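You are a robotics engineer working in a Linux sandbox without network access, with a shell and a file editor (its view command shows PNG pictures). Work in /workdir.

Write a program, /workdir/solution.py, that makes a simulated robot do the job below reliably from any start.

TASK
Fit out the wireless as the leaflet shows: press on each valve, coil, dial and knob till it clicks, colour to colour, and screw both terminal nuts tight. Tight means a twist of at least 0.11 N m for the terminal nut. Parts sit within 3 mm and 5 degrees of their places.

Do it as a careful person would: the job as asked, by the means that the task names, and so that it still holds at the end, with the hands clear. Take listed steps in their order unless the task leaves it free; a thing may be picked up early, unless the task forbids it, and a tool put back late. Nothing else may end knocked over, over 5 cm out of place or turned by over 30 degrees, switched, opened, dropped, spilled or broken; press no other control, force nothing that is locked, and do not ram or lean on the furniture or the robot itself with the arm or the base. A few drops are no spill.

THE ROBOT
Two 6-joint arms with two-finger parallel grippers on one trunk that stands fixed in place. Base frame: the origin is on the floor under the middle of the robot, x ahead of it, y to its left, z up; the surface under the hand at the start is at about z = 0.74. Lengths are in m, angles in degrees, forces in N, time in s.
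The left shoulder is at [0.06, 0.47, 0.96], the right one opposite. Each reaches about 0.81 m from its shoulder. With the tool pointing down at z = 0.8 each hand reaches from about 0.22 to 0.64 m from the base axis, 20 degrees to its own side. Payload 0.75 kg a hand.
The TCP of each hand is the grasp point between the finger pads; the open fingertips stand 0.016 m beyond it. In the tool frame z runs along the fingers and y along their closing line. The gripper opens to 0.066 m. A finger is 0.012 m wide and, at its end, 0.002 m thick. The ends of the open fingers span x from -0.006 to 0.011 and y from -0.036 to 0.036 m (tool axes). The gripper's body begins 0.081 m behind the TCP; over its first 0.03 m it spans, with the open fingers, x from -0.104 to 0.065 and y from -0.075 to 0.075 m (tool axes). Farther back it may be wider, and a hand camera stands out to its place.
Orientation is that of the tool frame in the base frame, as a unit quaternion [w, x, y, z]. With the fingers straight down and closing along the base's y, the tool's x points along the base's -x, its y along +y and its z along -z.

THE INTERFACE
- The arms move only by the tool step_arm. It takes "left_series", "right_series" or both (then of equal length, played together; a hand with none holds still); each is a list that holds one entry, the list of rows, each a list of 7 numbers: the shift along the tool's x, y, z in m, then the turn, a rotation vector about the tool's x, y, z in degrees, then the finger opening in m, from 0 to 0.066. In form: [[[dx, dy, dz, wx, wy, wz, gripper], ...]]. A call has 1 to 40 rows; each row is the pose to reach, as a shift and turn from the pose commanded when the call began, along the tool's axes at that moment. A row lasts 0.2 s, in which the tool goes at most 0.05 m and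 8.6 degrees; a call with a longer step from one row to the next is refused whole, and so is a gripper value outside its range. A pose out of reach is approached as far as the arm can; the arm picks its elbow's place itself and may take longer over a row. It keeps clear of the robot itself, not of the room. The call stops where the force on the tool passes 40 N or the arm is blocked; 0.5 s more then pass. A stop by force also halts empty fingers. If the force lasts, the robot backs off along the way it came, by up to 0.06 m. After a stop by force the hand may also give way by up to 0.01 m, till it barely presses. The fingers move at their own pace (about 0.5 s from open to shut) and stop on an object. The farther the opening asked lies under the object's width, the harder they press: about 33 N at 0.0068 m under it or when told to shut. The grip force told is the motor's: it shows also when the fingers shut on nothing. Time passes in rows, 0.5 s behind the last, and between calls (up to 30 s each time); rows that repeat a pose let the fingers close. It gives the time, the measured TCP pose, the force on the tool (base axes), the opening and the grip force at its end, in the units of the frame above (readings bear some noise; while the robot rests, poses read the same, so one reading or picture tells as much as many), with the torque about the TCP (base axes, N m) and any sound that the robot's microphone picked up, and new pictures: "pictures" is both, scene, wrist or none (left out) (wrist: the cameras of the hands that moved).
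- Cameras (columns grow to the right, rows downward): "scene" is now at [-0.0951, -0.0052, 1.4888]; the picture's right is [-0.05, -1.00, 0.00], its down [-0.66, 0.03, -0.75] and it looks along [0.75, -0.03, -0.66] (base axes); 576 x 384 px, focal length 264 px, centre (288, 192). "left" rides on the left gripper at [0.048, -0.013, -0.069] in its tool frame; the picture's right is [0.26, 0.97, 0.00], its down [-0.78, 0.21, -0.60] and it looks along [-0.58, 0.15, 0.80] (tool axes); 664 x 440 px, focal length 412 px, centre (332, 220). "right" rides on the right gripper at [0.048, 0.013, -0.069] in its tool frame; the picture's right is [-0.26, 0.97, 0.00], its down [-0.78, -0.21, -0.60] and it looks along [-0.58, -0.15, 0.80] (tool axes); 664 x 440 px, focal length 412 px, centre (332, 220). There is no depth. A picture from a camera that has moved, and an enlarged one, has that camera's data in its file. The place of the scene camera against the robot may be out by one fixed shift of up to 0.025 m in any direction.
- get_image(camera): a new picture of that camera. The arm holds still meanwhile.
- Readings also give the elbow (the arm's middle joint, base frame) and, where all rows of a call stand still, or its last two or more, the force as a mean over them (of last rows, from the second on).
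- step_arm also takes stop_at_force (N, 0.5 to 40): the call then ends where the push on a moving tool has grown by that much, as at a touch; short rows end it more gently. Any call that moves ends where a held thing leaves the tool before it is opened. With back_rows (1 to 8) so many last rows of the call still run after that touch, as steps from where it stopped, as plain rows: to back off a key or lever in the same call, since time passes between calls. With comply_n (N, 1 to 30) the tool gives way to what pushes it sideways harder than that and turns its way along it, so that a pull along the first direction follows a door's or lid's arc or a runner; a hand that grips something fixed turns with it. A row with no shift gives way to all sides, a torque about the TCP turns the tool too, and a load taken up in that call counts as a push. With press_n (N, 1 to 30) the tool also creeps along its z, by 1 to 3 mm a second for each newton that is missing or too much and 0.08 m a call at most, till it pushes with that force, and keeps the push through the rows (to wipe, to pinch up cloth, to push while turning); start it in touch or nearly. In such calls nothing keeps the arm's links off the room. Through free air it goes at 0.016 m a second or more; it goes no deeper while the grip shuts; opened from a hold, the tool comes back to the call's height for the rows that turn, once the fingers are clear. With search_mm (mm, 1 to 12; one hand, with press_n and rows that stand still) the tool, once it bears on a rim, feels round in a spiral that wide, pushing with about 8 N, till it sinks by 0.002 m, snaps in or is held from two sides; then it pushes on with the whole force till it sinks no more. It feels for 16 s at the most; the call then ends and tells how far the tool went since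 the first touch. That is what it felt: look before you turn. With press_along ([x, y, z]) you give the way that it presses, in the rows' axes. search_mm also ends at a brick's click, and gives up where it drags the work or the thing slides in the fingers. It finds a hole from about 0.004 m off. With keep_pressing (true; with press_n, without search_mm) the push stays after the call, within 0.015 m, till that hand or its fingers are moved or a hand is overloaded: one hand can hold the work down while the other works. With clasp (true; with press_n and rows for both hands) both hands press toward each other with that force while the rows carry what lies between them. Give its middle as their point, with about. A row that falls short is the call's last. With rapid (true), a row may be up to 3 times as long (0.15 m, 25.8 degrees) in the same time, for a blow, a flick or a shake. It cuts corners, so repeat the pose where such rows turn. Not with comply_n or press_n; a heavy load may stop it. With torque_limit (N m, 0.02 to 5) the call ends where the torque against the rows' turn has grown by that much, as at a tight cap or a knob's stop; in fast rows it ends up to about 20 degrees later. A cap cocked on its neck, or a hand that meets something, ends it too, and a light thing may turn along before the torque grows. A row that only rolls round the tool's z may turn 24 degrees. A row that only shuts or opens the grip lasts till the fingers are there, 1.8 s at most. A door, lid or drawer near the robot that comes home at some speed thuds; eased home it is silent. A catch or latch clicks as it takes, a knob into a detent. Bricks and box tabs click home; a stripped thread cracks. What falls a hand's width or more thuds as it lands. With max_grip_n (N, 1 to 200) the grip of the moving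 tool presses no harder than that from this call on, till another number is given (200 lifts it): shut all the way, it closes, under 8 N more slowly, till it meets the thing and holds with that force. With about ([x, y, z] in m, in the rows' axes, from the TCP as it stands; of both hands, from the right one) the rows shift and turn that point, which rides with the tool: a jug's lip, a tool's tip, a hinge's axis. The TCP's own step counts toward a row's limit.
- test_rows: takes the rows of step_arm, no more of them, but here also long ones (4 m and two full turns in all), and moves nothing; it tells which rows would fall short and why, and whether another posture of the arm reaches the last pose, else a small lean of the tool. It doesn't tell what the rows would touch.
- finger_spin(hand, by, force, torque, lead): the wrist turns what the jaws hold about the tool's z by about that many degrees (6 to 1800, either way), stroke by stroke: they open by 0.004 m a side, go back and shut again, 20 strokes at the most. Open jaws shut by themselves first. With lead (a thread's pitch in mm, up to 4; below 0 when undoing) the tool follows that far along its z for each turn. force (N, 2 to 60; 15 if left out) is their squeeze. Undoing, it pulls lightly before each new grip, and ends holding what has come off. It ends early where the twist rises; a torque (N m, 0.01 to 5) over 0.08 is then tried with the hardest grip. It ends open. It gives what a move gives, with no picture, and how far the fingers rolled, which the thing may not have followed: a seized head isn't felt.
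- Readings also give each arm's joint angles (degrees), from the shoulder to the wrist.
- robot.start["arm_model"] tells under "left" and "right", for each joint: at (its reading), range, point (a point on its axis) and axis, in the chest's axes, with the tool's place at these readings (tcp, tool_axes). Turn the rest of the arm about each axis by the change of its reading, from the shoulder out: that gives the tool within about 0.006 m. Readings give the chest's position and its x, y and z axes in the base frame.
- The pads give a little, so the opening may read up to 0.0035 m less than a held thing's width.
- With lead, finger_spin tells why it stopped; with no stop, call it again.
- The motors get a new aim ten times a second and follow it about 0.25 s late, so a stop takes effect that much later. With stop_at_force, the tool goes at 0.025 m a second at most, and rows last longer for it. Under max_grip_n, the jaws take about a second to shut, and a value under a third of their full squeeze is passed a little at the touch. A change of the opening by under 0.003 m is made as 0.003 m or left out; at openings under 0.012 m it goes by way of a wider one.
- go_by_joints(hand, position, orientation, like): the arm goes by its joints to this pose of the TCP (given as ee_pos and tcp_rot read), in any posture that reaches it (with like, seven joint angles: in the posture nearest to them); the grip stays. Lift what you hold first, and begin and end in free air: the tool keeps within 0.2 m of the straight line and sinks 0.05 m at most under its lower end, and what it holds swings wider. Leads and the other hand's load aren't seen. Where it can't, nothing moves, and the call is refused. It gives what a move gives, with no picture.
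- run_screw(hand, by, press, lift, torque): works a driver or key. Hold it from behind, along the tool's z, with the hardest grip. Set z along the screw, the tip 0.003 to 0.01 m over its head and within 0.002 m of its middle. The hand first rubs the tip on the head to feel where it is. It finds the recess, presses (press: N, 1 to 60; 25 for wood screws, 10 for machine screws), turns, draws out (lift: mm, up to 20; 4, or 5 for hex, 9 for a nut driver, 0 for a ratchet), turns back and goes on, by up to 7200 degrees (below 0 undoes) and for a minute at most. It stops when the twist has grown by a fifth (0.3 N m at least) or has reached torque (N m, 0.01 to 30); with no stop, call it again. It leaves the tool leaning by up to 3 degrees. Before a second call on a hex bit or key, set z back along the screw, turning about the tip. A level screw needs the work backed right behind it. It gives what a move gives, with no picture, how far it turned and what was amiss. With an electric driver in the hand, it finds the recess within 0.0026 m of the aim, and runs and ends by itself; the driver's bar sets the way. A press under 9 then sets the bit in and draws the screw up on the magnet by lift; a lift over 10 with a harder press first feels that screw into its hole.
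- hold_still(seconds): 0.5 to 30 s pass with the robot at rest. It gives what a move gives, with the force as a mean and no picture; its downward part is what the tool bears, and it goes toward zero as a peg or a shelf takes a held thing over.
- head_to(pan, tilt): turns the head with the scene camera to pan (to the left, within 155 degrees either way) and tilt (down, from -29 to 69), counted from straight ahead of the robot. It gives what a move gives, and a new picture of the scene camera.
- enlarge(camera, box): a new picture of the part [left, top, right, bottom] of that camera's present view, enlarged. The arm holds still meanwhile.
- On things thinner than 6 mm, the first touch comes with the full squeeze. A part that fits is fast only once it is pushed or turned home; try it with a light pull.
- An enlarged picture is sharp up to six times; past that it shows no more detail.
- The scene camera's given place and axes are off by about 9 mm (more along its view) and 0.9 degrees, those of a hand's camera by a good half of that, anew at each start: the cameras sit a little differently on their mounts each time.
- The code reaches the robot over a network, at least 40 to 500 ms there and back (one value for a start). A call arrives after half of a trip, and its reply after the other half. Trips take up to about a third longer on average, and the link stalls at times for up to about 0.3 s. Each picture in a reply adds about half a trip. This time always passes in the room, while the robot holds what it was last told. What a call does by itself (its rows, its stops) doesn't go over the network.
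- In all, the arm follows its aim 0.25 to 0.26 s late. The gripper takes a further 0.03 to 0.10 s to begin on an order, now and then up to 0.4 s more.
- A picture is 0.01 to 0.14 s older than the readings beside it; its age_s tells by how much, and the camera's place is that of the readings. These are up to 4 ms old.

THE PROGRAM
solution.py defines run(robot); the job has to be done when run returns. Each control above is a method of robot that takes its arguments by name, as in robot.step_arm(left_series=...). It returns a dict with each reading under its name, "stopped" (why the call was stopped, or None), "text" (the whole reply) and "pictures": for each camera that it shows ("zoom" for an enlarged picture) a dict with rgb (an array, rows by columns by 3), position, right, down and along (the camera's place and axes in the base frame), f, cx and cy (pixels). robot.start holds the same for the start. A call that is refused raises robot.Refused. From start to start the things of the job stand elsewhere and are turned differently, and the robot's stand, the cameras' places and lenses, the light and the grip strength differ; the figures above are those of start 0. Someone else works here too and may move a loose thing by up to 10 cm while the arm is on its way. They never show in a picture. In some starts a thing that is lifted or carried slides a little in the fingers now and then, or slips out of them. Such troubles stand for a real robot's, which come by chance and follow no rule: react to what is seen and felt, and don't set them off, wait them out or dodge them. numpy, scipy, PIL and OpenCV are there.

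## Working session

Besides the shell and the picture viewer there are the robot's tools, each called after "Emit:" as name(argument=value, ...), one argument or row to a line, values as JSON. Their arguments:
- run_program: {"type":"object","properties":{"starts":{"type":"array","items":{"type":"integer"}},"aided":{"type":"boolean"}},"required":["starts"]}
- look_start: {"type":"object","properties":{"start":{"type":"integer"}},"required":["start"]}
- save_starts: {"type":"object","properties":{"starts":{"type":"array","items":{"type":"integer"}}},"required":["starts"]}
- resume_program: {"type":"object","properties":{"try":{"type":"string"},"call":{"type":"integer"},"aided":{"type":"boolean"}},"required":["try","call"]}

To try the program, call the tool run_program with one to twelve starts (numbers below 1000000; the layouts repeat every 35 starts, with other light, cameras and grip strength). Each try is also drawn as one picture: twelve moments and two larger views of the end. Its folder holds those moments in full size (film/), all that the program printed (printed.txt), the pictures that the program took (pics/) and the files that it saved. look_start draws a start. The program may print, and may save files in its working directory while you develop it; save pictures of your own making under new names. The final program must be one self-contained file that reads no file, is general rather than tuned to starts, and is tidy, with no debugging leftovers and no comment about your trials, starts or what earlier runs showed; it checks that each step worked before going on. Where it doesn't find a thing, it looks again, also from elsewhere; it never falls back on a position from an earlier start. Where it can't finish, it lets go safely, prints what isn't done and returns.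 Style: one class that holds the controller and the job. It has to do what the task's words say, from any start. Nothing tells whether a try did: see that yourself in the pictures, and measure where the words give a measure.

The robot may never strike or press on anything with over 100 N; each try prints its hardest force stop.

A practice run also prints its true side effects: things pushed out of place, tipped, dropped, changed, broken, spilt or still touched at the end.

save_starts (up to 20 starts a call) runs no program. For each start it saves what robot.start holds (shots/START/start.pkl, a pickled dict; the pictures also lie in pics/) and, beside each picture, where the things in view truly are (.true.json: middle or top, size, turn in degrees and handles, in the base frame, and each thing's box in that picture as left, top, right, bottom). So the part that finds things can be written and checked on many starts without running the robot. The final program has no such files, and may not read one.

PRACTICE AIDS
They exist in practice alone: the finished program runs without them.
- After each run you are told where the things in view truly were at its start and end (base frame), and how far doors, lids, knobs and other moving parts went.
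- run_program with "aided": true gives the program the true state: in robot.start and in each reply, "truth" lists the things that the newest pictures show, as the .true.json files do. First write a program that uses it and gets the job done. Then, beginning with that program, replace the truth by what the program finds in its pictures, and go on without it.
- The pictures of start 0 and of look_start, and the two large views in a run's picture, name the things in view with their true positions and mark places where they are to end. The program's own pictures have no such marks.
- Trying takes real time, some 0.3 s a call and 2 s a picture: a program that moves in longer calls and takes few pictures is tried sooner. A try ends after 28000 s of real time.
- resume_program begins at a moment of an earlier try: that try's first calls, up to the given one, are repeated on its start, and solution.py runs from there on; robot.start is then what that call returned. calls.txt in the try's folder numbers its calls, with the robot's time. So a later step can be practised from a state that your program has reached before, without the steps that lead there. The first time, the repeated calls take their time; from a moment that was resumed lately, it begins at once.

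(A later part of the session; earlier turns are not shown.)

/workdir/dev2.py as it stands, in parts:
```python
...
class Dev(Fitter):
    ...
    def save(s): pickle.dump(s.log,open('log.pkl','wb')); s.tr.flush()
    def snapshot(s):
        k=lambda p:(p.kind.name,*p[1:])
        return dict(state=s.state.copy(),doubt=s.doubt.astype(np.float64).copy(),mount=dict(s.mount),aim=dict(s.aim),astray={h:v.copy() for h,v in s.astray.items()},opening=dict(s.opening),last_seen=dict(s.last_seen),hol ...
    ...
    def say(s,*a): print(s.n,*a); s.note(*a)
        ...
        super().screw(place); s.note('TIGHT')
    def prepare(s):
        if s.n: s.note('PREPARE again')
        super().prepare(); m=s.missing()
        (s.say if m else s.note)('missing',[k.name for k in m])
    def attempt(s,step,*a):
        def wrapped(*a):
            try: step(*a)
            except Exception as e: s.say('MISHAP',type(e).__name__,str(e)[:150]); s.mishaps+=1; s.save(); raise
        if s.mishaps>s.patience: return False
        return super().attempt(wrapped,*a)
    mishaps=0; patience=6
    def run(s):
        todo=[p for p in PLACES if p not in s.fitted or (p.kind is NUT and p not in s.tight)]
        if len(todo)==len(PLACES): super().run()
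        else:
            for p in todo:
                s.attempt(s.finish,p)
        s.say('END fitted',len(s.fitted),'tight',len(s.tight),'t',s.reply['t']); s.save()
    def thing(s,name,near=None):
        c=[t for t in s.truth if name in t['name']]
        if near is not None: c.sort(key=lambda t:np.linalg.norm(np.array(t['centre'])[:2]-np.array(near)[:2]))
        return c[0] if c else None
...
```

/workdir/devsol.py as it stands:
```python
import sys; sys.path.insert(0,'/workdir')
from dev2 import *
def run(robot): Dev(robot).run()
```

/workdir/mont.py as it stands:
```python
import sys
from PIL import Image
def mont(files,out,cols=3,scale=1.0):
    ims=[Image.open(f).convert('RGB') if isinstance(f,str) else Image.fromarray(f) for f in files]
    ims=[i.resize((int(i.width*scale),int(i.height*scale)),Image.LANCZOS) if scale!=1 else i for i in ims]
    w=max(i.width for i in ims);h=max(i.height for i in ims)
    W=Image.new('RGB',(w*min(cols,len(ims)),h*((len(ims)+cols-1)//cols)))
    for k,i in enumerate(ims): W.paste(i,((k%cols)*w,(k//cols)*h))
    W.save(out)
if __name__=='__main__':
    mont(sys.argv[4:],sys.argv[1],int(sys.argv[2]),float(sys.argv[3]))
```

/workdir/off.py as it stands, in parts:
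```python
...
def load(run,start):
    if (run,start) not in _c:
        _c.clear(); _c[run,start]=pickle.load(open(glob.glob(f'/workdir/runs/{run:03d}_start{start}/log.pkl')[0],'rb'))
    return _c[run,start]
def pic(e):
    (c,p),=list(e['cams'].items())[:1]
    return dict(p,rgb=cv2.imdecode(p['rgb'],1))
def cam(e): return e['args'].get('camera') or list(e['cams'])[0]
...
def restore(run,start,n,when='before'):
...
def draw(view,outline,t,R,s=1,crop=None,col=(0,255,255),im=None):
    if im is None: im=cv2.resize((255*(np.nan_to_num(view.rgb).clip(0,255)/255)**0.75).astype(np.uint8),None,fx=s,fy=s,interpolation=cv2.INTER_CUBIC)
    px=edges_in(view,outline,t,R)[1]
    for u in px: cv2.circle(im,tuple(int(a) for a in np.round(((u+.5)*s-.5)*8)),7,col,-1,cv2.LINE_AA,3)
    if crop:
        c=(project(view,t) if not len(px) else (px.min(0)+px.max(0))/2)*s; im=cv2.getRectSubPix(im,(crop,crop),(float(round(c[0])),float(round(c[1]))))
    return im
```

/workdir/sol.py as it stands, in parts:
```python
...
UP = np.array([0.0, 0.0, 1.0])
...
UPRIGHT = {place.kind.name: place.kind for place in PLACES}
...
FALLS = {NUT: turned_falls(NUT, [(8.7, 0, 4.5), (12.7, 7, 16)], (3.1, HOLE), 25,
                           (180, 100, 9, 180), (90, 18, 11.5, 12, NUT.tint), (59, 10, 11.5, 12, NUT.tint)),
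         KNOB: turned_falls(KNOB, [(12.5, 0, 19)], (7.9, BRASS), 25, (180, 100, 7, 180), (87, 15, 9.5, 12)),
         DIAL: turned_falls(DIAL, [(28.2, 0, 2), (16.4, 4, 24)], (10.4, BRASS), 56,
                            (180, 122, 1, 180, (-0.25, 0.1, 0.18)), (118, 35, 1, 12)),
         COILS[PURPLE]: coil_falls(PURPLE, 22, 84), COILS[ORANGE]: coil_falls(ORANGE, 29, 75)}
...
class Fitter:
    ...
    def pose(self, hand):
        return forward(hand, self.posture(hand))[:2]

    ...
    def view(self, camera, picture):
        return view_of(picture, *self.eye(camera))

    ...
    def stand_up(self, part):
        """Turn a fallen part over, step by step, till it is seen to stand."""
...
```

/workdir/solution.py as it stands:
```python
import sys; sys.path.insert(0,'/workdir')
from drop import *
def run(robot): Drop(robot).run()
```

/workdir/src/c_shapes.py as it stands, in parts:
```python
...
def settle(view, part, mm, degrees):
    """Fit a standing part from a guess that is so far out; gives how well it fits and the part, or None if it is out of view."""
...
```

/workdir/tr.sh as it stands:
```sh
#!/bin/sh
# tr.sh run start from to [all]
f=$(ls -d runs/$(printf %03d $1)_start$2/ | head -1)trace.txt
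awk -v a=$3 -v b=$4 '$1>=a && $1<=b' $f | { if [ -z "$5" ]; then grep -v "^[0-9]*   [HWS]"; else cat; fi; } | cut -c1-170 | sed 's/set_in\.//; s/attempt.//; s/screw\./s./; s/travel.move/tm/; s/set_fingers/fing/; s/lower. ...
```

```bash
cd /workdir; cp devsol.py solution.py; python - <<'EOF'
s=open('dev2.py').read()
a=s.index('    def run(s):'); b=s.index('    def thing(')
s=s[:a]+'''    def run(s):
        super().run()
        s.say('END fitted',len(s.fitted),'tight',len(s.tight),'t',s.reply['t']); s.save()
'''+s[b:]
s=s.replace("k=lambda p:(p.kind.name,*p[1:])","k=lambda p:(p.kind.name+('#%d'%FALLS[UPRIGHT[p.kind.name]].index(p.kind) if p.kind.fall else ''),*p[1:])")
s=s.replace("    def prepare(s):\n","    def stand_up(s,part):\n        s.say('STAND UP',part.kind.name,part.t*1000); super().stand_up(part)\n    def prepare(s):\n")
s=s.replace("patience=6","patience=8")
open('dev2.py','w').write(s)
s=open('off.py').read()
s=s.replace("_c={}\n","KINDS|={k.name+'#%d'%i:f for k in FALLS for i,f in enumerate(FALLS[k])}\n_c={}\n",1)
open('off.py','w').write(s)
EOF
python -c "import dev2"
```

```text
(no output)
```

Emit:
run_program(
  starts=[75,105,106,107,116,117,118,119,120,121,122,123],
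  aided=true,
)

```text
start 75: the program ran to its end; ended at 1095 s after 762 calls; force stops 0; side effects: none; picture: runs/040_start75/film.png
truly, at the start (base frame, m): valve wireless middle [0.521, -0.01, 0.776], turned -78.0 degrees; red valve middle [0.594, -0.354, 0.784], turned -98.0 degrees; yellow valve middle [0.626, -0.257, 0.784], turned -84.0 degrees; green valve middle [0.542, -0.272, 0.784], turned -90.0 degrees; blue valve middle [0.704, -0.357, 0.784], turned -58.0 degrees; orange coil middle [0.683, 0.252, 0.777], turned -121.0 degrees; purple coil middle [0.678, 0.314, 0.77], turned -67.0 degrees; large brown dial middle [0.584, 0.239, 0.752], turned -82.0 degrees; large brown dial middle [0.501, 0.296, 0.752], turned -71.0 degrees; small cream knob middle [0.461, -0.244, 0.749], turned -93.0 degrees; small cream knob middle [0.388, -0.293, 0.749], turned -70.0 degrees; small cream knob middle [0.493, -0.342, 0.749], turned -118.0 degrees; small cream knob middle [0.478, 0.218, 0.749], turned -77.0 degrees; terminal nut middle [0.39, 0.223, 0.748], turned -112.0 degrees; terminal nut middle [0.506, 0.393, 0.748], turned -64.0 degrees
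truly, at the end (base frame, m): valve wireless middle [0.52, -0.012, 0.776], turned -78.0 degrees; red valve middle [0.574, 0.035, 0.84], turned -64.0 degrees; yellow valve middle [0.586, -0.021, 0.84], turned -24.0 degrees; green valve middle [0.598, -0.078, 0.84], turned -66.0 degrees; blue valve middle [0.609, -0.135, 0.84], turned -18.0 degrees; orange coil middle [0.551, 0.146, 0.833], turned -78.0 degrees; purple coil middle [0.561, 0.095, 0.826], turned -78.0 degrees; large brown dial middle [0.464, 0.023, 0.809], turned -95.0 degrees; large brown dial middle [0.447, 0.104, 0.809], turned -93.0 degrees; small cream knob middle [0.558, -0.146, 0.806], turned -129.0 degrees; small cream knob middle [0.547, -0.089, 0.806], turned -75.0 degrees; small cream knob middle [0.535, -0.032, 0.806], turned -111.0 degrees; small cream knob middle [0.523, 0.025, 0.806], turned -81.0 degrees; terminal nut middle [0.489, -0.156, 0.808], turned -126.0 degrees; terminal nut middle [0.474, -0.083, 0.808], turned -94.0 degrees
192 STOP ['travel', 'move', 'send'] stopped in row 1 (right hand): the held thing left the tool; the commanded pose is now the measured one
192 MISHAP RuntimeError the terminal nut has slipped out
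Mishap: the terminal nut has slipped out.
The wireless is fitted out.
762 END fitted 14 tight 2 t 1094.9

start 105: the program ran to its end; ended at 1231 s after 841 calls; force stops 0; side effects: none; picture: runs/040_start105/film.png
truly, at the start (base frame, m): valve wireless middle [0.607, -0.024, 0.776], turned -101.0 degrees; red valve middle [0.58, -0.381, 0.784], turned -117.0 degrees; yellow valve middle [0.651, -0.31, 0.784], turned -99.0 degrees; green valve middle [0.545, -0.313, 0.784], turned -96.0 degrees; blue valve middle [0.641, -0.389, 0.784], turned -86.0 degrees; orange coil middle [0.734, 0.227, 0.777], turned -100.0 degrees; purple coil middle [0.65, 0.253, 0.77], turned -106.0 degrees; large brown dial middle [0.545, 0.237, 0.752], turned -60.0 degrees; large brown dial middle [0.568, 0.374, 0.752], turned -85.0 degrees; small cream knob middle [0.362, -0.176, 0.749], turned -101.0 degrees; small cream knob middle [0.412, -0.246, 0.749], turned -96.0 degrees; small cream knob middle [0.481, -0.311, 0.749], turned -79.0 degrees; small cream knob middle [0.386, 0.116, 0.749], turned -111.0 degrees; terminal nut middle [0.414, 0.213, 0.748], turned -51.0 degrees; terminal nut middle [0.344, 0.253, 0.748], turned -58.0 degrees
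truly, at the end (base frame, m): valve wireless middle [0.606, -0.025, 0.776], turned -101.0 degrees; red valve middle [0.674, -0.002, 0.84], turned -107.0 degrees; yellow valve middle [0.663, -0.059, 0.84], turned -50.0 degrees; green valve middle [0.652, -0.116, 0.84], turned -77.0 degrees; blue valve middle [0.642, -0.173, 0.84], turned -67.0 degrees; orange coil middle [0.695, 0.11, 0.833], turned -101.0 degrees; purple coil middle [0.685, 0.058, 0.826], turned -102.0 degrees; large brown dial middle [0.583, 0.11, 0.809], turned -65.0 degrees; large brown dial middle [0.567, 0.029, 0.809], turned -115.0 degrees; small cream knob middle [0.601, -0.106, 0.806], turned -102.0 degrees; small cream knob middle [0.59, -0.163, 0.806], turned -97.0 degrees; small cream knob middle [0.612, -0.049, 0.806], turned -56.0 degrees; small cream knob middle [0.623, 0.008, 0.806], turned -107.0 degrees; terminal nut middle [0.536, -0.072, 0.808], turned -43.0 degrees; terminal nut middle [0.522, -0.146, 0.808], turned -94.0 degrees
298 MISHAP RuntimeError the knob is no longer where it was
Mishap: the knob is no longer where it was.
367 MISHAP RuntimeError the knob and its place are not both to be seen
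Mishap: the knob and its place are not both to be seen.
The wireless is fitted out.
841 END fitted 14 tight 2 t 1230.9

start 106: the program ran to its end; ended at 1102 s after 761 calls; force stops 0; side effects: none; picture: runs/040_start106/film.png
truly, at the start (base frame, m): valve wireless middle [0.598, -0.036, 0.776], turned -106.0 degrees; red valve middle [0.598, -0.34, 0.784], turned -91.0 degrees; yellow valve middle [0.707, -0.281, 0.784], turned -97.0 degrees; green valve middle [0.562, -0.282, 0.784], turned -82.0 degrees; blue valve middle [0.673, -0.376, 0.784], turned -70.0 degrees; orange coil middle [0.676, 0.222, 0.777], turned -114.0 degrees; purple coil middle [0.628, 0.285, 0.77], turned -109.0 degrees; large brown dial middle [0.554, 0.212, 0.752], turned -93.0 degrees; large brown dial middle [0.498, 0.342, 0.752], turned -93.0 degrees; small cream knob middle [0.369, -0.211, 0.749], turned -99.0 degrees; small cream knob middle [0.414, -0.273, 0.749], turned -82.0 degrees; small cream knob middle [0.429, -0.328, 0.749], turned -79.0 degrees; small cream knob middle [0.337, 0.19, 0.749], turned -98.0 degrees; terminal nut middle [0.379, 0.144, 0.748], turned -103.0 degrees; terminal nut middle [0.375, 0.245, 0.748], turned -78.0 degrees
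truly, at the end (base frame, m): valve wireless middle [0.597, -0.036, 0.776], turned -105.0 degrees; red valve middle [0.666, -0.019, 0.84], turned -99.0 degrees; yellow valve middle [0.651, -0.075, 0.84], turned -61.0 degrees; green valve middle [0.635, -0.13, 0.84], turned -72.0 degrees; blue valve middle [0.62, -0.186, 0.84], turned -52.0 degrees; orange coil middle [0.697, 0.09, 0.833], turned -106.0 degrees; purple coil middle [0.683, 0.04, 0.826], turned -107.0 degrees; large brown dial middle [0.563, 0.02, 0.809], turned -107.0 degrees; large brown dial middle [0.585, 0.1, 0.809], turned -109.0 degrees; small cream knob middle [0.601, -0.061, 0.806], turned -103.0 degrees; small cream knob middle [0.57, -0.173, 0.806], turned -82.0 degrees; small cream knob middle [0.585, -0.117, 0.806], turned -87.0 degrees; small cream knob middle [0.616, -0.005, 0.806], turned -70.0 degrees; terminal nut middle [0.503, -0.15, 0.808], turned -147.0 degrees; terminal nut middle [0.523, -0.078, 0.808], turned -64.0 degrees
324 MISHAP RuntimeError the knob is no longer where it was
Mishap: the knob is no longer where it was.
The wireless is fitted out.
761 END fitted 14 tight 2 t 1102.3

start 107: the program ran to its end; ended at 1355 s after 962 calls; force stops 0; side effects: none; picture: runs/040_start107/film.png
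truly, at the start (base frame, m): valve wireless middle [0.513, -0.037, 0.776], turned -104.0 degrees; red valve middle [0.544, -0.372, 0.784], turned -76.0 degrees; yellow valve middle [0.632, -0.304, 0.784], turned -58.0 degrees; green valve middle [0.539, -0.287, 0.784], turned -93.0 degrees; blue valve middle [0.629, -0.383, 0.784], turned -95.0 degrees; orange coil middle [0.641, 0.216, 0.777], turned -119.0 degrees; purple coil middle [0.666, 0.337, 0.77], turned -127.0 degrees; large brown dial middle [0.563, 0.219, 0.752], turned -89.0 degrees; large brown dial middle [0.577, 0.302, 0.752], turned -63.0 degrees; small cream knob middle [0.417, -0.287, 0.749], turned -81.0 degrees; small cream knob middle [0.413, -0.339, 0.749], turned -68.0 degrees; small cream knob middle [0.428, -0.403, 0.749], turned -127.0 degrees; small cream knob middle [0.498, 0.236, 0.749], turned -128.0 degrees; terminal nut middle [0.385, 0.262, 0.748], turned -115.0 degrees; terminal nut middle [0.468, 0.363, 0.748], turned -122.0 degrees
truly, at the end (base frame, m): valve wireless middle [0.513, -0.037, 0.776], turned -104.0 degrees; red valve middle [0.582, -0.017, 0.84], turned -47.0 degrees; yellow valve middle [0.568, -0.074, 0.84], turned 12.0 degrees; green valve middle [0.554, -0.13, 0.84], turned -78.0 degrees; blue valve middle [0.541, -0.187, 0.84], turned -64.0 degrees; orange coil middle [0.608, 0.092, 0.833], turned 76.0 degrees; purple coil middle [0.596, 0.042, 0.826], turned -103.0 degrees; large brown dial middle [0.497, 0.099, 0.809], turned -104.0 degrees; large brown dial middle [0.477, 0.018, 0.809], turned -92.0 degrees; small cream knob middle [0.49, -0.174, 0.806], turned -82.0 degrees; small cream knob middle [0.504, -0.118, 0.806], turned -81.0 degrees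; small cream knob middle [0.517, -0.062, 0.806], turned -107.0 degrees; small cream knob middle [0.531, -0.005, 0.806], turned -146.0 degrees; terminal nut middle [0.441, -0.081, 0.808], turned -131.0 degrees; terminal nut middle [0.423, -0.154, 0.808], turned 135.0 degrees
35 MISHAP RuntimeError the terminal nut is no longer where it was
Mishap: the terminal nut is no longer where it was.
638 MISHAP RuntimeError the orange coil does not go onto its place
Mishap: the orange coil does not go onto its place.
683 STAND UP orange coil [650.  213.4 735.4]
757 MISHAP RuntimeError the orange coil is no longer where it was
Mishap: the orange coil is no longer where it was.
The wireless is fitted out.
962 END fitted 14 tight 2 t 1354.9

start 116: the program ran to its end; ended at 1307 s after 782 calls; force stops 0; side effects: none; picture: runs/040_start116/film.png
truly, at the start (base frame, m): valve wireless middle [0.563, -0.036, 0.776], turned -105.0 degrees; red valve middle [0.57, -0.412, 0.784], turned -99.0 degrees; yellow valve middle [0.728, -0.286, 0.784], turned -87.0 degrees; green valve middle [0.549, -0.294, 0.784], turned -96.0 degrees; blue valve middle [0.756, -0.355, 0.784], turned -73.0 degrees; orange coil middle [0.636, 0.236, 0.777], turned -86.0 degrees; purple coil middle [0.728, 0.291, 0.77], turned -90.0 degrees; large brown dial middle [0.554, 0.239, 0.752], turned -98.0 degrees; large brown dial middle [0.61, 0.358, 0.752], turned -102.0 degrees; small cream knob middle [0.462, -0.277, 0.749], turned -110.0 degrees; small cream knob middle [0.395, -0.27, 0.749], turned -99.0 degrees; small cream knob middle [0.492, -0.326, 0.749], turned -114.0 degrees; small cream knob middle [0.489, 0.253, 0.749], turned -107.0 degrees; terminal nut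 middle [0.41, 0.279, 0.748], turned -112.0 degrees; terminal nut middle [0.342, 0.211, 0.748], turned -128.0 degrees
truly, at the end (base frame, m): valve wireless middle [0.562, -0.037, 0.776], turned -105.0 degrees; red valve middle [0.631, -0.02, 0.84], turned -66.0 degrees; yellow valve middle [0.616, -0.076, 0.84], turned -57.0 degrees; green valve middle [0.601, -0.132, 0.84], turned -84.0 degrees; blue valve middle [0.585, -0.188, 0.84], turned -53.0 degrees; orange coil middle [0.661, 0.089, 0.833], turned -105.0 degrees; purple coil middle [0.647, 0.039, 0.826], turned -106.0 degrees; large brown dial middle [0.549, 0.099, 0.809], turned -109.0 degrees; large brown dial middle [0.527, 0.019, 0.809], turned -133.0 degrees; small cream knob middle [0.55, -0.118, 0.806], turned -111.0 degrees; small cream knob middle [0.566, -0.062, 0.806], turned -91.0 degrees; small cream knob middle [0.535, -0.174, 0.806], turned -110.0 degrees; small cream knob middle [0.581, -0.006, 0.806], turned -122.0 degrees; terminal nut middle [0.488, -0.079, 0.808], turned -132.0 degrees; terminal nut middle [0.469, -0.152, 0.808], turned -158.0 degrees
466 MISHAP RuntimeError the orange coil is no longer where it was
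Mishap: the orange coil is no longer where it was.
483 MISHAP RuntimeError the orange coil is no longer where it was
Mishap: the orange coil is no longer where it was.
500 MISHAP RuntimeError the orange coil is no longer where it was
Mishap: the orange coil is no longer where it was.
517 MISHAP RuntimeError the orange coil is no longer where it was
Mishap: the orange coil is no longer where it was.
534 MISHAP RuntimeError the orange coil is no longer where it was
Mishap: the orange coil is no longer where it was.
551 MISHAP RuntimeError the orange coil is no longer where it was
Mishap: the orange coil is no longer where it was.
570 MISHAP RuntimeError the orange coil is no longer where it was
Mishap: the orange coil is no longer where it was.
The wireless is fitted out.
782 END fitted 14 tight 2 t 1306.5

start 117: the program ran to its end; ended at 1126 s after 735 calls; force stops 0; side effects: none; picture: runs/040_start117/film.png
truly, at the start (base frame, m): valve wireless middle [0.599, -0.036, 0.776], turned -104.0 degrees; red valve middle [0.586, -0.417, 0.784], turned -71.0 degrees; yellow valve middle [0.651, -0.318, 0.784], turned -90.0 degrees; green valve middle [0.545, -0.319, 0.784], turned -71.0 degrees; blue valve middle [0.758, -0.283, 0.784], turned -90.0 degrees; orange coil middle [0.663, 0.204, 0.777], turned -111.0 degrees; purple coil middle [0.638, 0.364, 0.77], turned -66.0 degrees; large brown dial middle [0.54, 0.239, 0.752], turned -113.0 degrees; large brown dial middle [0.672, 0.293, 0.752], turned -90.0 degrees; small cream knob middle [0.468, -0.281, 0.749], turned -105.0 degrees; small cream knob middle [0.483, -0.345, 0.749], turned -111.0 degrees; small cream knob middle [0.386, -0.255, 0.749], turned -118.0 degrees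; small cream knob middle [0.472, 0.226, 0.749], turned -90.0 degrees; terminal nut middle [0.36, 0.196, 0.748], turned -114.0 degrees; terminal nut middle [0.375, 0.248, 0.748], turned -54.0 degrees
truly, at the end (base frame, m): valve wireless middle [0.594, -0.035, 0.776], turned -105.0 degrees; red valve middle [0.663, -0.017, 0.84], turned -39.0 degrees; yellow valve middle [0.648, -0.073, 0.84], turned -121.0 degrees; green valve middle [0.633, -0.129, 0.84], turned -55.0 degrees; blue valve middle [0.618, -0.185, 0.84], turned -79.0 degrees; orange coil middle [0.692, 0.092, 0.833], turned -104.0 degrees; purple coil middle [0.679, 0.042, 0.826], turned -107.0 degrees; large brown dial middle [0.559, 0.021, 0.809], turned -128.0 degrees; large brown dial middle [0.581, 0.101, 0.809], turned -88.0 degrees; small cream knob middle [0.598, -0.06, 0.806], turned -93.0 degrees; small cream knob middle [0.568, -0.172, 0.806], turned -97.0 degrees; small cream knob middle [0.583, -0.116, 0.806], turned -118.0 degrees; small cream knob middle [0.613, -0.004, 0.806], turned -100.0 degrees; terminal nut middle [0.501, -0.15, 0.808], turned -144.0 degrees; terminal nut middle [0.521, -0.077, 0.808], turned -38.0 degrees
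The wireless is fitted out.
735 END fitted 14 tight 2 t 1125.8

start 118: the program ran to its end; ended at 1324 s after 815 calls; force stops 1, the hardest at 40 N; side effects: none; picture: runs/040_start118/film.png
truly, at the start (base frame, m): valve wireless middle [0.588, -0.033, 0.776], turned -101.0 degrees; red valve middle [0.555, -0.374, 0.784], turned -78.0 degrees; yellow valve middle [0.74, -0.283, 0.784], turned -89.0 degrees; green valve middle [0.585, -0.271, 0.784], turned -64.0 degrees; blue valve middle [0.669, -0.268, 0.784], turned -103.0 degrees; orange coil middle [0.691, 0.241, 0.777], turned -60.0 degrees; purple coil middle [0.675, 0.338, 0.77], turned -73.0 degrees; large brown dial middle [0.568, 0.235, 0.752], turned -79.0 degrees; large brown dial middle [0.464, 0.301, 0.752], turned -117.0 degrees; small cream knob middle [0.5, -0.279, 0.749], turned -78.0 degrees; small cream knob middle [0.389, -0.309, 0.749], turned -71.0 degrees; small cream knob middle [0.36, -0.392, 0.749], turned -69.0 degrees; small cream knob middle [0.451, 0.217, 0.749], turned -118.0 degrees; terminal nut middle [0.331, 0.221, 0.748], turned -85.0 degrees; terminal nut middle [0.356, 0.302, 0.748], turned -118.0 degrees
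truly, at the end (base frame, m): valve wireless middle [0.587, -0.033, 0.776], turned -101.0 degrees; red valve middle [0.655, -0.01, 0.84], turned -53.0 degrees; yellow valve middle [0.644, -0.067, 0.84], turned -72.0 degrees; green valve middle [0.633, -0.124, 0.84], turned -54.0 degrees; blue valve middle [0.622, -0.181, 0.84], turned -106.0 degrees; orange coil middle [0.676, 0.101, 0.833], turned -101.0 degrees; purple coil middle [0.666, 0.05, 0.826], turned -102.0 degrees; large brown dial middle [0.564, 0.102, 0.809], turned -90.0 degrees; large brown dial middle [0.548, 0.021, 0.809], turned -136.0 degrees; small cream knob middle [0.593, -0.057, 0.806], turned -67.0 degrees; small cream knob middle [0.582, -0.114, 0.806], turned -73.0 degrees; small cream knob middle [0.571, -0.171, 0.806], turned -64.0 degrees; small cream knob middle [0.603, 0.0, 0.806], turned -126.0 degrees; terminal nut middle [0.517, -0.08, 0.808], turned -103.0 degrees; terminal nut middle [0.503, -0.154, 0.808], turned -163.0 degrees
395 MISHAP RuntimeError the knob is no longer where it was
Mishap: the knob is no longer where it was.
The wireless is fitted out.
815 END fitted 14 tight 2 t 1324.2

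start 119: the program ran to its end; ended at 1437 s after 878 calls; force stops 0; side effects: none; picture: runs/040_start119/film.png
truly, at the start (base frame, m): valve wireless middle [0.592, -0.044, 0.776], turned -81.0 degrees; red valve middle [0.589, -0.336, 0.784], turned -88.0 degrees; yellow valve middle [0.687, -0.311, 0.784], turned -74.0 degrees; green valve middle [0.61, -0.278, 0.784], turned -87.0 degrees; blue valve middle [0.64, -0.397, 0.784], turned -74.0 degrees; orange coil middle [0.689, 0.226, 0.777], turned -62.0 degrees; purple coil middle [0.645, 0.364, 0.77], turned -122.0 degrees; large brown dial middle [0.562, 0.221, 0.752], turned -69.0 degrees; large brown dial middle [0.551, 0.318, 0.752], turned -110.0 degrees; small cream knob middle [0.552, -0.274, 0.749], turned -107.0 degrees; small cream knob middle [0.579, -0.39, 0.749], turned -57.0 degrees; small cream knob middle [0.476, -0.347, 0.749], turned -109.0 degrees; small cream knob middle [0.486, 0.242, 0.749], turned -96.0 degrees; terminal nut middle [0.349, 0.211, 0.748], turned -54.0 degrees; terminal nut middle [0.505, 0.394, 0.748], turned -84.0 degrees
truly, at the end (base frame, m): valve wireless middle [0.591, -0.044, 0.776], turned -81.0 degrees; red valve middle [0.647, 0.0, 0.84], turned -64.0 degrees; yellow valve middle [0.656, -0.058, 0.84], turned -69.0 degrees; green valve middle [0.665, -0.115, 0.84], turned -68.0 degrees; blue valve middle [0.674, -0.172, 0.84], turned -33.0 degrees; orange coil middle [0.63, 0.111, 0.833], turned -80.0 degrees; purple coil middle [0.638, 0.06, 0.826], turned -84.0 degrees; large brown dial middle [0.524, 0.075, 0.809], turned -77.0 degrees; large brown dial middle [0.537, -0.007, 0.809], turned -138.0 degrees; small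 cream knob middle [0.605, -0.066, 0.806], turned -123.0 degrees; small cream knob middle [0.622, -0.18, 0.806], turned -71.0 degrees; small cream knob middle [0.614, -0.123, 0.806], turned -108.0 degrees; small cream knob middle [0.596, -0.008, 0.806], turned -112.0 degrees; terminal nut middle [0.553, -0.187, 0.808], turned -36.0 degrees; terminal nut middle [0.541, -0.113, 0.808], turned -166.0 degrees
204 STOP ['travel', 'move', 'send'] stopped in row 5 (right hand): the held thing left the tool; the commanded pose is now the measured one
204 MISHAP RuntimeError the terminal nut has slipped out
Mishap: the terminal nut has slipped out.
223 STAND UP terminal nut [423.3 -53.  737.7]
425 MISHAP RuntimeError the knob is no longer where it was
Mishap: the knob is no longer where it was.
639 MISHAP RuntimeError the orange coil is no longer where it was
Mishap: the orange coil is no longer where it was.
662 MISHAP RuntimeError the orange coil is no longer where it was
Mishap: the orange coil is no longer where it was.
The wireless is fitted out.
878 END fitted 14 tight 2 t 1436.7

start 120: the program ran to its end; ended at 1361 s after 807 calls; force stops 1, the hardest at 40 N; side effects: none; picture: runs/040_start120/film.png
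truly, at the start (base frame, m): valve wireless middle [0.59, -0.022, 0.776], turned -74.0 degrees; red valve middle [0.553, -0.36, 0.784], turned -118.0 degrees; yellow valve middle [0.71, -0.287, 0.784], turned -111.0 degrees; green valve middle [0.582, -0.267, 0.784], turned -108.0 degrees; blue valve middle [0.763, -0.367, 0.784], turned -75.0 degrees; orange coil middle [0.657, 0.253, 0.777], turned -91.0 degrees; purple coil middle [0.662, 0.354, 0.77], turned -83.0 degrees; large brown dial middle [0.56, 0.233, 0.752], turned -81.0 degrees; large brown dial middle [0.54, 0.345, 0.752], turned -97.0 degrees; small cream knob middle [0.371, -0.223, 0.749], turned -79.0 degrees; small cream knob middle [0.427, -0.289, 0.749], turned -106.0 degrees; small cream knob middle [0.486, -0.415, 0.749], turned -74.0 degrees; small cream knob middle [0.402, 0.214, 0.749], turned -86.0 degrees; terminal nut middle [0.331, 0.235, 0.748], turned -102.0 degrees; terminal nut middle [0.481, 0.268, 0.748], turned -70.0 degrees
truly, at the end (base frame, m): valve wireless middle [0.59, -0.023, 0.776], turned -74.0 degrees; red valve middle [0.64, 0.028, 0.84], turned -91.0 degrees; yellow valve middle [0.656, -0.028, 0.84], turned -114.0 degrees; green valve middle [0.671, -0.084, 0.84], turned -108.0 degrees; blue valve middle [0.687, -0.14, 0.84], turned -46.0 degrees; orange coil middle [0.61, 0.136, 0.833], turned -74.0 degrees; purple coil middle [0.624, 0.086, 0.826], turned -75.0 degrees; large brown dial middle [0.51, 0.088, 0.809], turned -96.0 degrees; large brown dial middle [0.532, 0.008, 0.809], turned -126.0 degrees; small cream knob middle [0.637, -0.154, 0.806], turned -88.0 degrees; small cream knob middle [0.606, -0.042, 0.806], turned -103.0 degrees; small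 cream knob middle [0.621, -0.098, 0.806], turned -47.0 degrees; small cream knob middle [0.59, 0.014, 0.806], turned -88.0 degrees; terminal nut middle [0.568, -0.169, 0.808], turned -148.0 degrees; terminal nut middle [0.548, -0.097, 0.808], turned -108.0 degrees
522 MISHAP RuntimeError the orange coil is no longer where it was
Mishap: the orange coil is no longer where it was.
The wireless is fitted out.
807 END fitted 14 tight 2 t 1360.8

start 121: the program ran to its end; ended at 1252 s after 809 calls; force stops 0; side effects: none; picture: runs/040_start121/film.png
truly, at the start (base frame, m): valve wireless middle [0.564, -0.006, 0.776], turned -84.0 degrees; red valve middle [0.576, -0.348, 0.784], turned -67.0 degrees; yellow valve middle [0.642, -0.265, 0.784], turned -83.0 degrees; green valve middle [0.572, -0.262, 0.784], turned -107.0 degrees; blue valve middle [0.682, -0.417, 0.784], turned -76.0 degrees; orange coil middle [0.69, 0.241, 0.777], turned -70.0 degrees; purple coil middle [0.645, 0.304, 0.77], turned -105.0 degrees; large brown dial middle [0.559, 0.251, 0.752], turned -96.0 degrees; large brown dial middle [0.569, 0.336, 0.752], turned -92.0 degrees; small cream knob middle [0.479, -0.267, 0.749], turned -70.0 degrees; small cream knob middle [0.348, -0.304, 0.749], turned -128.0 degrees; small cream knob middle [0.468, -0.335, 0.749], turned -65.0 degrees; small cream knob middle [0.476, 0.214, 0.749], turned -89.0 degrees; terminal nut middle [0.4, 0.245, 0.748], turned -110.0 degrees; terminal nut middle [0.45, 0.276, 0.748], turned -113.0 degrees
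truly, at the end (base frame, m): valve wireless middle [0.564, -0.006, 0.776], turned -84.0 degrees; red valve middle [0.622, 0.036, 0.84], turned -37.0 degrees; yellow valve middle [0.628, -0.022, 0.84], turned -65.0 degrees; green valve middle [0.634, -0.08, 0.84], turned -86.0 degrees; blue valve middle [0.64, -0.138, 0.84], turned -40.0 degrees; orange coil middle [0.611, 0.148, 0.833], turned -84.0 degrees; purple coil middle [0.616, 0.096, 0.826], turned -84.0 degrees; large brown dial middle [0.512, 0.034, 0.809], turned -117.0 degrees; large brown dial middle [0.503, 0.117, 0.809], turned -115.0 degrees; small cream knob middle [0.583, -0.085, 0.806], turned -80.0 degrees; small cream knob middle [0.589, -0.143, 0.806], turned -126.0 degrees; small cream knob middle [0.577, -0.028, 0.806], turned -62.0 degrees; small cream knob middle [0.571, 0.03, 0.806], turned -98.0 degrees; terminal nut middle [0.511, -0.072, 0.808], turned -125.0 degrees; terminal nut middle [0.519, -0.146, 0.808], turned -163.0 degrees
533 MISHAP RuntimeError the orange coil is no longer where it was
Mishap: the orange coil is no longer where it was.
556 MISHAP RuntimeError the orange coil is no longer where it was
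Mishap: the orange coil is no longer where it was.
579 MISHAP RuntimeError the orange coil is no longer where it was
Mishap: the orange coil is no longer where it was.
The wireless is fitted out.
809 END fitted 14 tight 2 t 1251.5

start 122: the program ran to its end; ended at 1435 s after 851 calls; force stops 0; side effects: none; picture: runs/040_start122/film.png
truly, at the start (base frame, m): valve wireless middle [0.548, -0.018, 0.776], turned -83.0 degrees; red valve middle [0.563, -0.398, 0.784], turned -99.0 degrees; yellow valve middle [0.686, -0.266, 0.784], turned -78.0 degrees; green valve middle [0.547, -0.29, 0.784], turned -113.0 degrees; blue valve middle [0.743, -0.336, 0.784], turned -77.0 degrees; orange coil middle [0.696, 0.228, 0.777], turned -127.0 degrees; purple coil middle [0.631, 0.293, 0.77], turned -76.0 degrees; large brown dial middle [0.604, 0.222, 0.752], turned -102.0 degrees; large brown dial middle [0.554, 0.342, 0.752], turned -60.0 degrees; small cream knob middle [0.604, -0.317, 0.749], turned -114.0 degrees; small cream knob middle [0.372, -0.254, 0.749], turned -122.0 degrees; small cream knob middle [0.357, -0.386, 0.749], turned -51.0 degrees; small cream knob middle [0.334, 0.095, 0.749], turned -99.0 degrees; terminal nut middle [0.43, 0.283, 0.748], turned -56.0 degrees; terminal nut middle [0.345, 0.215, 0.748], turned -76.0 degrees
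truly, at the end (base frame, m): valve wireless middle [0.547, -0.018, 0.776], turned -83.0 degrees; red valve middle [0.563, -0.398, 0.784], turned -99.0 degrees; yellow valve middle [0.686, -0.266, 0.784], turned -78.0 degrees; green valve middle [0.547, -0.29, 0.784], turned -113.0 degrees; blue valve middle [0.743, -0.336, 0.784], turned -77.0 degrees; orange coil middle [0.751, 0.196, 0.763], turned 153.0 degrees; purple coil middle [0.598, 0.084, 0.826], turned -83.0 degrees; large brown dial middle [0.485, 0.103, 0.809], turned -67.0 degrees; large brown dial middle [0.494, 0.021, 0.809], turned -91.0 degrees; small cream knob middle [0.573, -0.155, 0.806], turned -38.0 degrees; small cream knob middle [0.56, -0.04, 0.806], turned -136.0 degrees; small cream knob middle [0.567, -0.097, 0.806], turned 29.0 degrees; small cream knob middle [0.553, 0.018, 0.806], turned -68.0 degrees; terminal nut middle [0.495, -0.085, 0.808], turned -75.0 degrees; terminal nut middle [0.503, -0.159, 0.808], turned -116.0 degrees
167 STOP ['pick_up', 'move', 'send'] stopped in row 4 (right hand): the held thing left the tool; the commanded pose is now the measured one
167 MISHAP RuntimeError the terminal nut has slipped out
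Mishap: the terminal nut has slipped out.
542 STOP ['travel', 'move', 'send'] stopped in row 5 (left hand): the held thing left the tool; the commanded pose is now the measured one
542 MISHAP RuntimeError the orange coil has slipped out
Mishap: the orange coil has slipped out.
579 missing ['orange coil']
579 MISHAP RuntimeError no orange coil is to be seen
Mishap: no orange coil is to be seen.
613 missing ['orange coil']
613 MISHAP RuntimeError no orange coil is to be seen
Mishap: no orange coil is to be seen.
647 missing ['orange coil']
647 MISHAP RuntimeError no orange coil is to be seen
Mishap: no orange coil is to be seen.
681 missing ['orange coil']
681 MISHAP RuntimeError no orange coil is to be seen
Mishap: no orange coil is to be seen.
715 missing ['orange coil']
715 MISHAP RuntimeError no orange coil is to be seen
Mishap: no orange coil is to be seen.
749 missing ['orange coil']
749 MISHAP RuntimeError no orange coil is to be seen
Mishap: no orange coil is to be seen.
783 missing ['orange coil']
783 MISHAP RuntimeError no orange coil is to be seen
Mishap: no orange coil is to be seen.
817 missing ['orange coil']
817 MISHAP RuntimeError no orange coil is to be seen
Mishap: no orange coil is to be seen.
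851 missing ['orange coil']
851 MISHAP RuntimeError no orange coil is to be seen
Mishap: no orange coil is to be seen.
Not done: orange coil not fitted; red valve not fitted; yellow valve not fitted; green valve not fitted; blue valve not fitted.
851 END fitted 9 tight 2 t 1435.0

start 123: the program ran to its end; ended at 998 s after 690 calls; force stops 0; side effects: none; picture: runs/040_start123/film.png
truly, at the start (base frame, m): valve wireless middle [0.585, -0.009, 0.776], turned -84.0 degrees; red valve middle [0.545, -0.396, 0.784], turned -66.0 degrees; yellow valve middle [0.681, -0.311, 0.784], turned -108.0 degrees; green valve middle [0.563, -0.32, 0.784], turned -52.0 degrees; blue valve middle [0.624, -0.425, 0.784], turned -77.0 degrees; orange coil middle [0.644, 0.248, 0.777], turned -64.0 degrees; purple coil middle [0.65, 0.316, 0.77], turned -126.0 degrees; large brown dial middle [0.551, 0.23, 0.752], turned -98.0 degrees; large brown dial middle [0.516, 0.33, 0.752], turned -106.0 degrees; small cream knob middle [0.574, -0.252, 0.749], turned -119.0 degrees; small cream knob middle [0.465, -0.248, 0.749], turned -93.0 degrees; small cream knob middle [0.456, -0.346, 0.749], turned -67.0 degrees; small cream knob middle [0.427, 0.199, 0.749], turned -112.0 degrees; terminal nut middle [0.334, 0.145, 0.748], turned -123.0 degrees; terminal nut middle [0.434, 0.36, 0.748], turned -121.0 degrees
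truly, at the end (base frame, m): valve wireless middle [0.585, -0.009, 0.776], turned -84.0 degrees; red valve middle [0.642, 0.033, 0.84], turned -31.0 degrees; yellow valve middle [0.649, -0.025, 0.84], turned -55.0 degrees; green valve middle [0.656, -0.083, 0.84], turned -26.0 degrees; blue valve middle [0.662, -0.14, 0.84], turned -41.0 degrees; orange coil middle [0.63, 0.145, 0.833], turned -83.0 degrees; purple coil middle [0.636, 0.093, 0.826], turned -83.0 degrees; large brown dial middle [0.532, 0.03, 0.809], turned -115.0 degrees; large brown dial middle [0.523, 0.113, 0.809], turned -127.0 degrees; small cream knob middle [0.61, -0.146, 0.806], turned -21.0 degrees; small cream knob middle [0.604, -0.088, 0.806], turned -95.0 degrees; small cream knob middle [0.597, -0.031, 0.806], turned -64.0 degrees; small cream knob middle [0.591, 0.027, 0.806], turned -116.0 degrees; terminal nut middle [0.54, -0.15, 0.808], turned -163.0 degrees; terminal nut middle [0.532, -0.075, 0.808], turned -128.0 degrees
487 MISHAP RuntimeError the orange coil is no longer where it was
Mishap: the orange coil is no longer where it was.
The wireless is fitted out.
690 END fitted 14 tight 2 t 997.7
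```

```bash
cd /workdir; ./tr.sh 40 116 455 484 all | grep -v survey | head -30; ./tr.sh 40 123 478 488 all; diff src_036/h_job.py src/h_job.py | head -90
```

```text
455 l finish.press.push 4 F [10.1 -8.3 14.8] Tz 0.07 w 0.0189 off [-1.1 1.3 0.7] tilt 0.8 
456 l finish.press.push 4 F [-8.4 8.2 19. ] Tz -0.19 w 0.0189 off [-1.1 1.6 0.8] tilt 1.0 
457 l finish.press.push 4 F [0.4 0.5 23.6] Tz 0.36 w 0.0189 off [-0.9 1.6 -0.1] tilt 1.0 snap
458 l finish.press.let_go.ease 3 F [6.3 -6.6 1.2] Tz 0.05 w 0.0189 off [-0.7 1.1 -0.3] tilt 0.9 
459 l finish.press.let_go.fing 3 F [6.7 -6.2 0.9] Tz -0.1 w 0.0278 off [-2.5 2.1 -3.5] tilt 1.4 
459 FITTED purple coil
460 r park_both.park.tm 14 F [10.9 2.2 0.7] Tz 0.04 w 0.0659 
461 l park_both.park.tm 20 F [7.1 -1.3 0.6] Tz -0.08 w 0.0278 
461 PLAN 9 orange coil left lean 48 cost 8 [637.5 229.8 739.3] [662.3 82.6 796. ]
462 l finish.take.inspect.tm 11 F [-11.8 8.4 0.2] Tz -0.04 w 0.0659 
464 l finish.take.reach_for.tm 9 F [0.2 -0.8 3.2] Tz 0.26 w 0.0348 
465 l finish.take.pick_up.move 7 F [-0.7 -0.1 5.1] Tz 0.28 w 0.0348 
466 S3 orange coil 0.33 [-2.4 -2.9 3.8]
466 MISHAP RuntimeError the orange coil is no longer where it was
466 PREPARE again
467 l prepare.withdraw.move 12 F [1.2 0.5 -7.6] Tz -0.29 w 0.0348 
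468 l prepare.withdraw.park.tm 12 F [8.5 -2.4 1. ] Tz -0.03 w 0.0348 
469 W scene 0.82/458 [-0.4 -0.1 0.1] [0.1 0.2 0.2]
478 missing []
478 PLAN 9 orange coil left lean 42 cost 9 [637.9 228.9 738.9] [661.9 82.5 796. ]
479 l finish.take.inspect.tm 11 F [-12. 8.5 -0.2] Tz -0.03 w 0.0659 
481 l finish.take.reach_for.tm 7 F [1.9 -2.5 4.6] Tz 0.21 w 0.0348 
482 l finish.take.pick_up.move 6 F [2.1 -0.8 3.9] Tz 0.23 w 0.0348 
483 S3 orange coil 0.30 [-1.9 -2.4 2.9]
483 MISHAP RuntimeError the orange coil is no longer where it was
483 PREPARE again
484 l prepare.withdraw.move 12 F [4.4 -2. -5.1] Tz -0.03 w 0.0348 
478 l finish.press.push 4 F [-2.5 2.6 20. ] Tz -0.21 w 0.0189 off [0.5 1.8 -1. ] tilt 0.9 snap
479 l finish.press.let_go.ease 3 F [-5.6 6.6 1.1] Tz -0.31 w 0.0189 off [0.2 1.8 -1. ] tilt 1.0 
480 l finish.press.let_go.fing 3 F [4.9 -4.2 1.4] Tz -0.1 w 0.0278 off [-0.1 1.9 -1.2] tilt 1.0 
480 FITTED purple coil
481 r park_both.park.tm 14 F [10. 1.4 1.5] Tz 0.0 w 0.0658 
482 l park_both.park.tm 17 F [8. -1.4 0.9] Tz 0.03 w 0.0278 
482 PLAN 9 orange coil left lean 42 cost 5 [647.7 243. 737.7] [629.3 138.2 796. ]
483 l finish.take.inspect.tm 11 F [-13.1 7.5 0.1] Tz 0.0 w 0.0659 
485 l finish.take.reach_for.tm 8 F [2.2 -2.2 4.3] Tz 0.16 w 0.0349 
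486 l finish.take.pick_up.move 6 F [-6.4 3.7 4. ] Tz 0.17 w 0.0349 
487 S3 orange coil 0.31 [0.4 -2.2 1.8]
487 MISHAP RuntimeError the orange coil is no longer where it was
487 PREPARE again
488 l prepare.withdraw.move 12 F [1.7 -0.1 -6.3] Tz -0.15 w 0.0349 
22,24c22
<             p, R = self.grip_pose(part, lean, heading)
<             self.opening[hand] = min(WIDEST, kind.width + 0.016)
<             self.travel(hand, inverse(hand, p + (kind.pillars[0][2] / 1000 - kind.grip + 0.025) * UP, R))
---
>             self.reach_for(hand, part, *self.hold_on(part, lean, heading))
27a26,37
>         self.pick_up(hand, part, *self.hold_on(part, lean, heading))
>         return goal._replace(R=turned)
> 
>     def reach_for(self, hand, part, pinch, R):
>         """Bring the open hand over a part."""
>         p, kind = self.grip_pose(part, pinch, R)[0], part.kind
>         self.opening[hand], self.last_grip = min(WIDEST, kind.width + 0.016), part.t
>         self.travel(hand, inverse(hand, p + (kind.pillars[0][2] / 1000 - kind.grip + 0.025) * way_up(R), R))
> 
>     def pick_up(self, hand, part, pinch, R):
>         """Lower the hand round the part under it, by sight, and lift that."""
>         p, kind = self.grip_pose(part, pinch, R)[0], part.kind
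29c39
<         self.move(hand, inverse(hand, p + 0.013 * UP, R, near=self.posture(hand)), step=0.006)
---
>         self.move(hand, inverse(hand, p + 0.013 * way_up(R), R, near=self.posture(hand)), step=0.006)
32c42
<             if seen and agree < (0.2 if kind.tall else 0.35):
---
>             if seen and agree < (0.2 if kind.tall or kind.fall else 0.35):
36c46
<             self.nudge(hand, PINCH, self.grip_pose(part, lean, heading)[0] + R @ PINCH + height * UP)
---
>             self.nudge(hand, PINCH, part.t + part.R @ pinch + height * way_up(R))
42d51
<         return goal._replace(R=turned)
45c54
<         """Shut the fingers on a part that stands upright between them."""
---
>         """Shut the fingers on a part that rests between them."""
51,53c60,62
<         upright = R.T @ turn(2, azimuth(R[:, 1]) - np.pi / 2 * (1 + kind.flat))
<         pinch = R.T @ (part.t + kind.grip * UP - p) * [1, 0, 1]
<         self.holder, self.held = hand, Part(kind, pinch - kind.grip * upright[:, 2], upright)
---
>         axes = part.R if kind.fall else turn(2, azimuth(R[:, 1]) - np.pi / 2 * (1 + kind.flat))
>         pinch = np.array(kind.fall.pinch) if kind.fall else kind.grip * UP
>         self.holder, self.held = hand, Part(kind, R.T @ (part.t + axes @ pinch - p) * [1, 0, 1] - R.T @ axes @ pinch, R.T @ axes)
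72,73c81,82
<             name, self.holder = self.held.kind.name, None
<             raise RuntimeError(f"the {name} has slipped out")
---
>             self.last_grip, self.holder = self.carrying().t, None
>             raise RuntimeError(f"the {self.held.kind.name} has slipped out")
95a105,123
>     def stand_up(self, part):
>         """Turn a fallen part over, step by step, till it is seen to stand."""
>         for _ in range(5):
>             hand = min(SIDE, key=lambda hand: np.linalg.norm(part.t - SHOULDER[hand]))
>             cost, R, end = self.righting(hand, part)
>             if cost == np.inf:
>                 raise RuntimeError(f"the fallen {part.kind.name} cannot be got at")
>             pinch = part.kind.fall.pinch + LIFT
>             self.reach_for(hand, part, pinch, R)
>             self.pick_up(hand, part, pinch, R)
>             kind, t, axes = self.in_hand()
>             self.set_down(Part(kind, end[0] + end[1] @ (t - PINCH), end[1] @ axes))
>             part = self.examine(self.loose[-1])
>             if part is None:
>                 raise RuntimeError(f"the {kind.name} is not where it was put")
>             if not part.kind.fall:
>                 return
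>         raise RuntimeError(f"the {kind.name} does not stand up")
> 
180a209,213
>         if not any(part.kind is place.kind for part in self.loose):
>             for part in self.loose:
>                 if part.kind.name == place.kind.name:
>                     self.stand_up(part)
>                     break
286c319
<         if place.kind is NUT:
---
>         if place.kind is NUT and place not in self.tight:
292c325
<         for _ in range(8):
---
>         for _ in range(5):
305,307c338,341
<         for place in self.in_order():
<             self.attempt(self.finish, place)
<             self.wary = {hand: 0 * LEANS for hand in SIDE}
---
```

```bash
cd /workdir; for r in 035 036 040; do echo $r; cat runs/${r}_start*/trace.txt | grep " S3 orange" | awk '{printf "%s ",$5}'; echo; cat runs/${r}_start*/trace.txt | grep " S3 purple" | awk '{printf "%s ",$5}'; echo; done; diff <(sed -n '/^def coil_outline/,/^def /p' src_036/c_shapes.py) <(sed -n '/^def coil_outline/,/^def /p' src/c_shapes.py); cat sv.py
```

```text
035
0.51 0.42 0.51 0.44 0.42 0.57 NONE 0.52 0.57 NONE 0.64 0.56 0.43 0.37 0.46 0.41 NONE NONE 0.59 0.57 0.53 0.52 
0.56 0.56 0.46 0.52 0.57 0.43 NONE 0.58 0.58 0.58 NONE 0.57 0.59 0.55 0.62 0.56 NONE 0.71 0.72 0.72 0.53 0.52 
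036
NONE 0.44 0.57 0.61 NONE NONE 0.47 0.48 NONE NONE 0.41 0.49 0.80 0.79 NONE 0.69 0.54 0.56 0.55 0.51 0.52 0.50 
NONE 0.77 0.44 0.76 NONE 0.76 0.50 0.51 0.56 0.55 0.84 0.84 0.69 0.66 NONE 0.80 0.58 0.50 0.49 0.38 0.61 0.57 
040
0.51 0.51 0.53 0.54 NONE 0.36 0.74 0.70 NONE 0.48 0.53 0.61 0.29 0.40 0.39 0.33 0.30 0.28 0.31 0.30 0.32 0.36 0.34 0.53 0.50 0.48 0.42 NONE 0.47 0.27 0.27 NONE 0.36 0.27 0.42 0.41 0.32 0.27 0.25 0.38 0.41 0.63 0.63 0.31 0.49 0.59 0.59 0.56 
0.55 0.56 0.52 0.55 0.76 0.73 0.54 0.50 0.51 0.57 0.60 0.57 0.60 0.59 0.58 0.57 NONE 0.47 0.50 0.52 0.63 0.57 0.53 0.54 
13,15c13
<     disc = np.vstack(disc + [flanks(AXIS, radius, -7, radius, 7, seen, colour, 6)])
<     disc[:, :9] = (disc[:, :9].reshape(-1, 3, 3) @ swing.T).reshape(-1, 9)
<     disc[:, :3] += middle
---
>     disc = moved(np.vstack(disc + [flanks(AXIS, radius, -7, radius, 7, seen, colour, 6)]), middle, swing)
24c22
< def finger_outline(opening, eye):
---
> def drum(r, foot, top, eye, colour, n):
"""sv.py run start:n ... : replay the wireless fit of a picture and draw before/after"""
from off import *
import sys
run=int(sys.argv[1]); ims=[]
_l=sol.locate
def loc(view,outline,t,R,doubt,least):
    fit=_l(view,outline,t,R,doubt,least); n=len(edges_in(view,outline,t,R)[0]); a=align([(view,outline)],t,R,doubt)
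    print('    n',n,'sd',np.sqrt(np.diag(doubt))*[1e3,1e3,1e3,57,57,57],'plain %.2f'%a.agree,a.shift[:3]*1000,np.degrees(a.shift[3:]),'m2 %.1f'%(a.shift@np.linalg.solve(doubt,a.shift)),'fit',*(('%.2f/%d'%(fit.agree,fit.count),fit.shift[:3]*1000,np.degrees(fit.shift[3:])) if fit else ()))
    return fit
sol.locate=loc
for a in sys.argv[2:]:
    s,n=map(int,a.split(':')); e=load(run,s)[n-1]; f=restore(run,s,n); c=cam(e); p=pic(e); f.jostle(.0005,c)
    im=draw(f.view(c,p),wireless_outline,*f.wireless(),col=(255,0,255)); print(a,bool(f.see_wireless(c,p)))
    ims.append(cv2.resize(draw(f.view(c,p),wireless_outline,*f.wireless(),im=im),(664,440)))
while len(ims)%2: ims.append(ims[0]*0)
cv2.imwrite('v/a.png',cv2.cvtColor(np.vstack([np.hstack(ims[i:i+2]) for i in range(0,len(ims),2)]),cv2.COLOR_RGB2BGR))
```

```bash
cd /workdir; cat > g4.py <<'EOF'
from off import *
import sys
ims=[]
for a in sys.argv[1:]:
    run,s,n=map(int,a.split(':')); L=load(run,s); e=L[n-1]; f=restore(run,s,n); c=cam(e); v=f.view(c,pic(e))
    k=n
    while 'pick_up' in L[k-1]['by']: k-=1
    g=restore(run,s,k); part=min(g.loose,key=lambda p:np.linalg.norm(p.t-f.pose(c)[0]))
    r=settle(v,part,3,5); print(a,part.kind.name,r and '%.2f'%r[0],'lean %.0f'%np.degrees(np.arccos(-f.pose(c)[1][2,2])))
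    im=draw(v,part.kind.outline,part.t,part.R,col=(255,0,255))
    if r: im=draw(v,part.kind.outline,r[1].t,r[1].R,im=im)
    ims.append(im)
while len(ims)%2: ims.append(ims[0]*0)
cv2.imwrite('v/a.png',np.vstack([np.hstack(ims[i:i+2]) for i in range(0,len(ims),2)])[...,::-1])
EOF
python g4.py 40:116:466 40:123:487 40:121:533 40:119:639
```

```text
40:116:466 orange coil 0.33 lean 48
40:123:487 orange coil 0.30 lean 42
40:121:533 orange coil 0.40 lean 39
40:119:639 orange coil 0.27 lean 48
```

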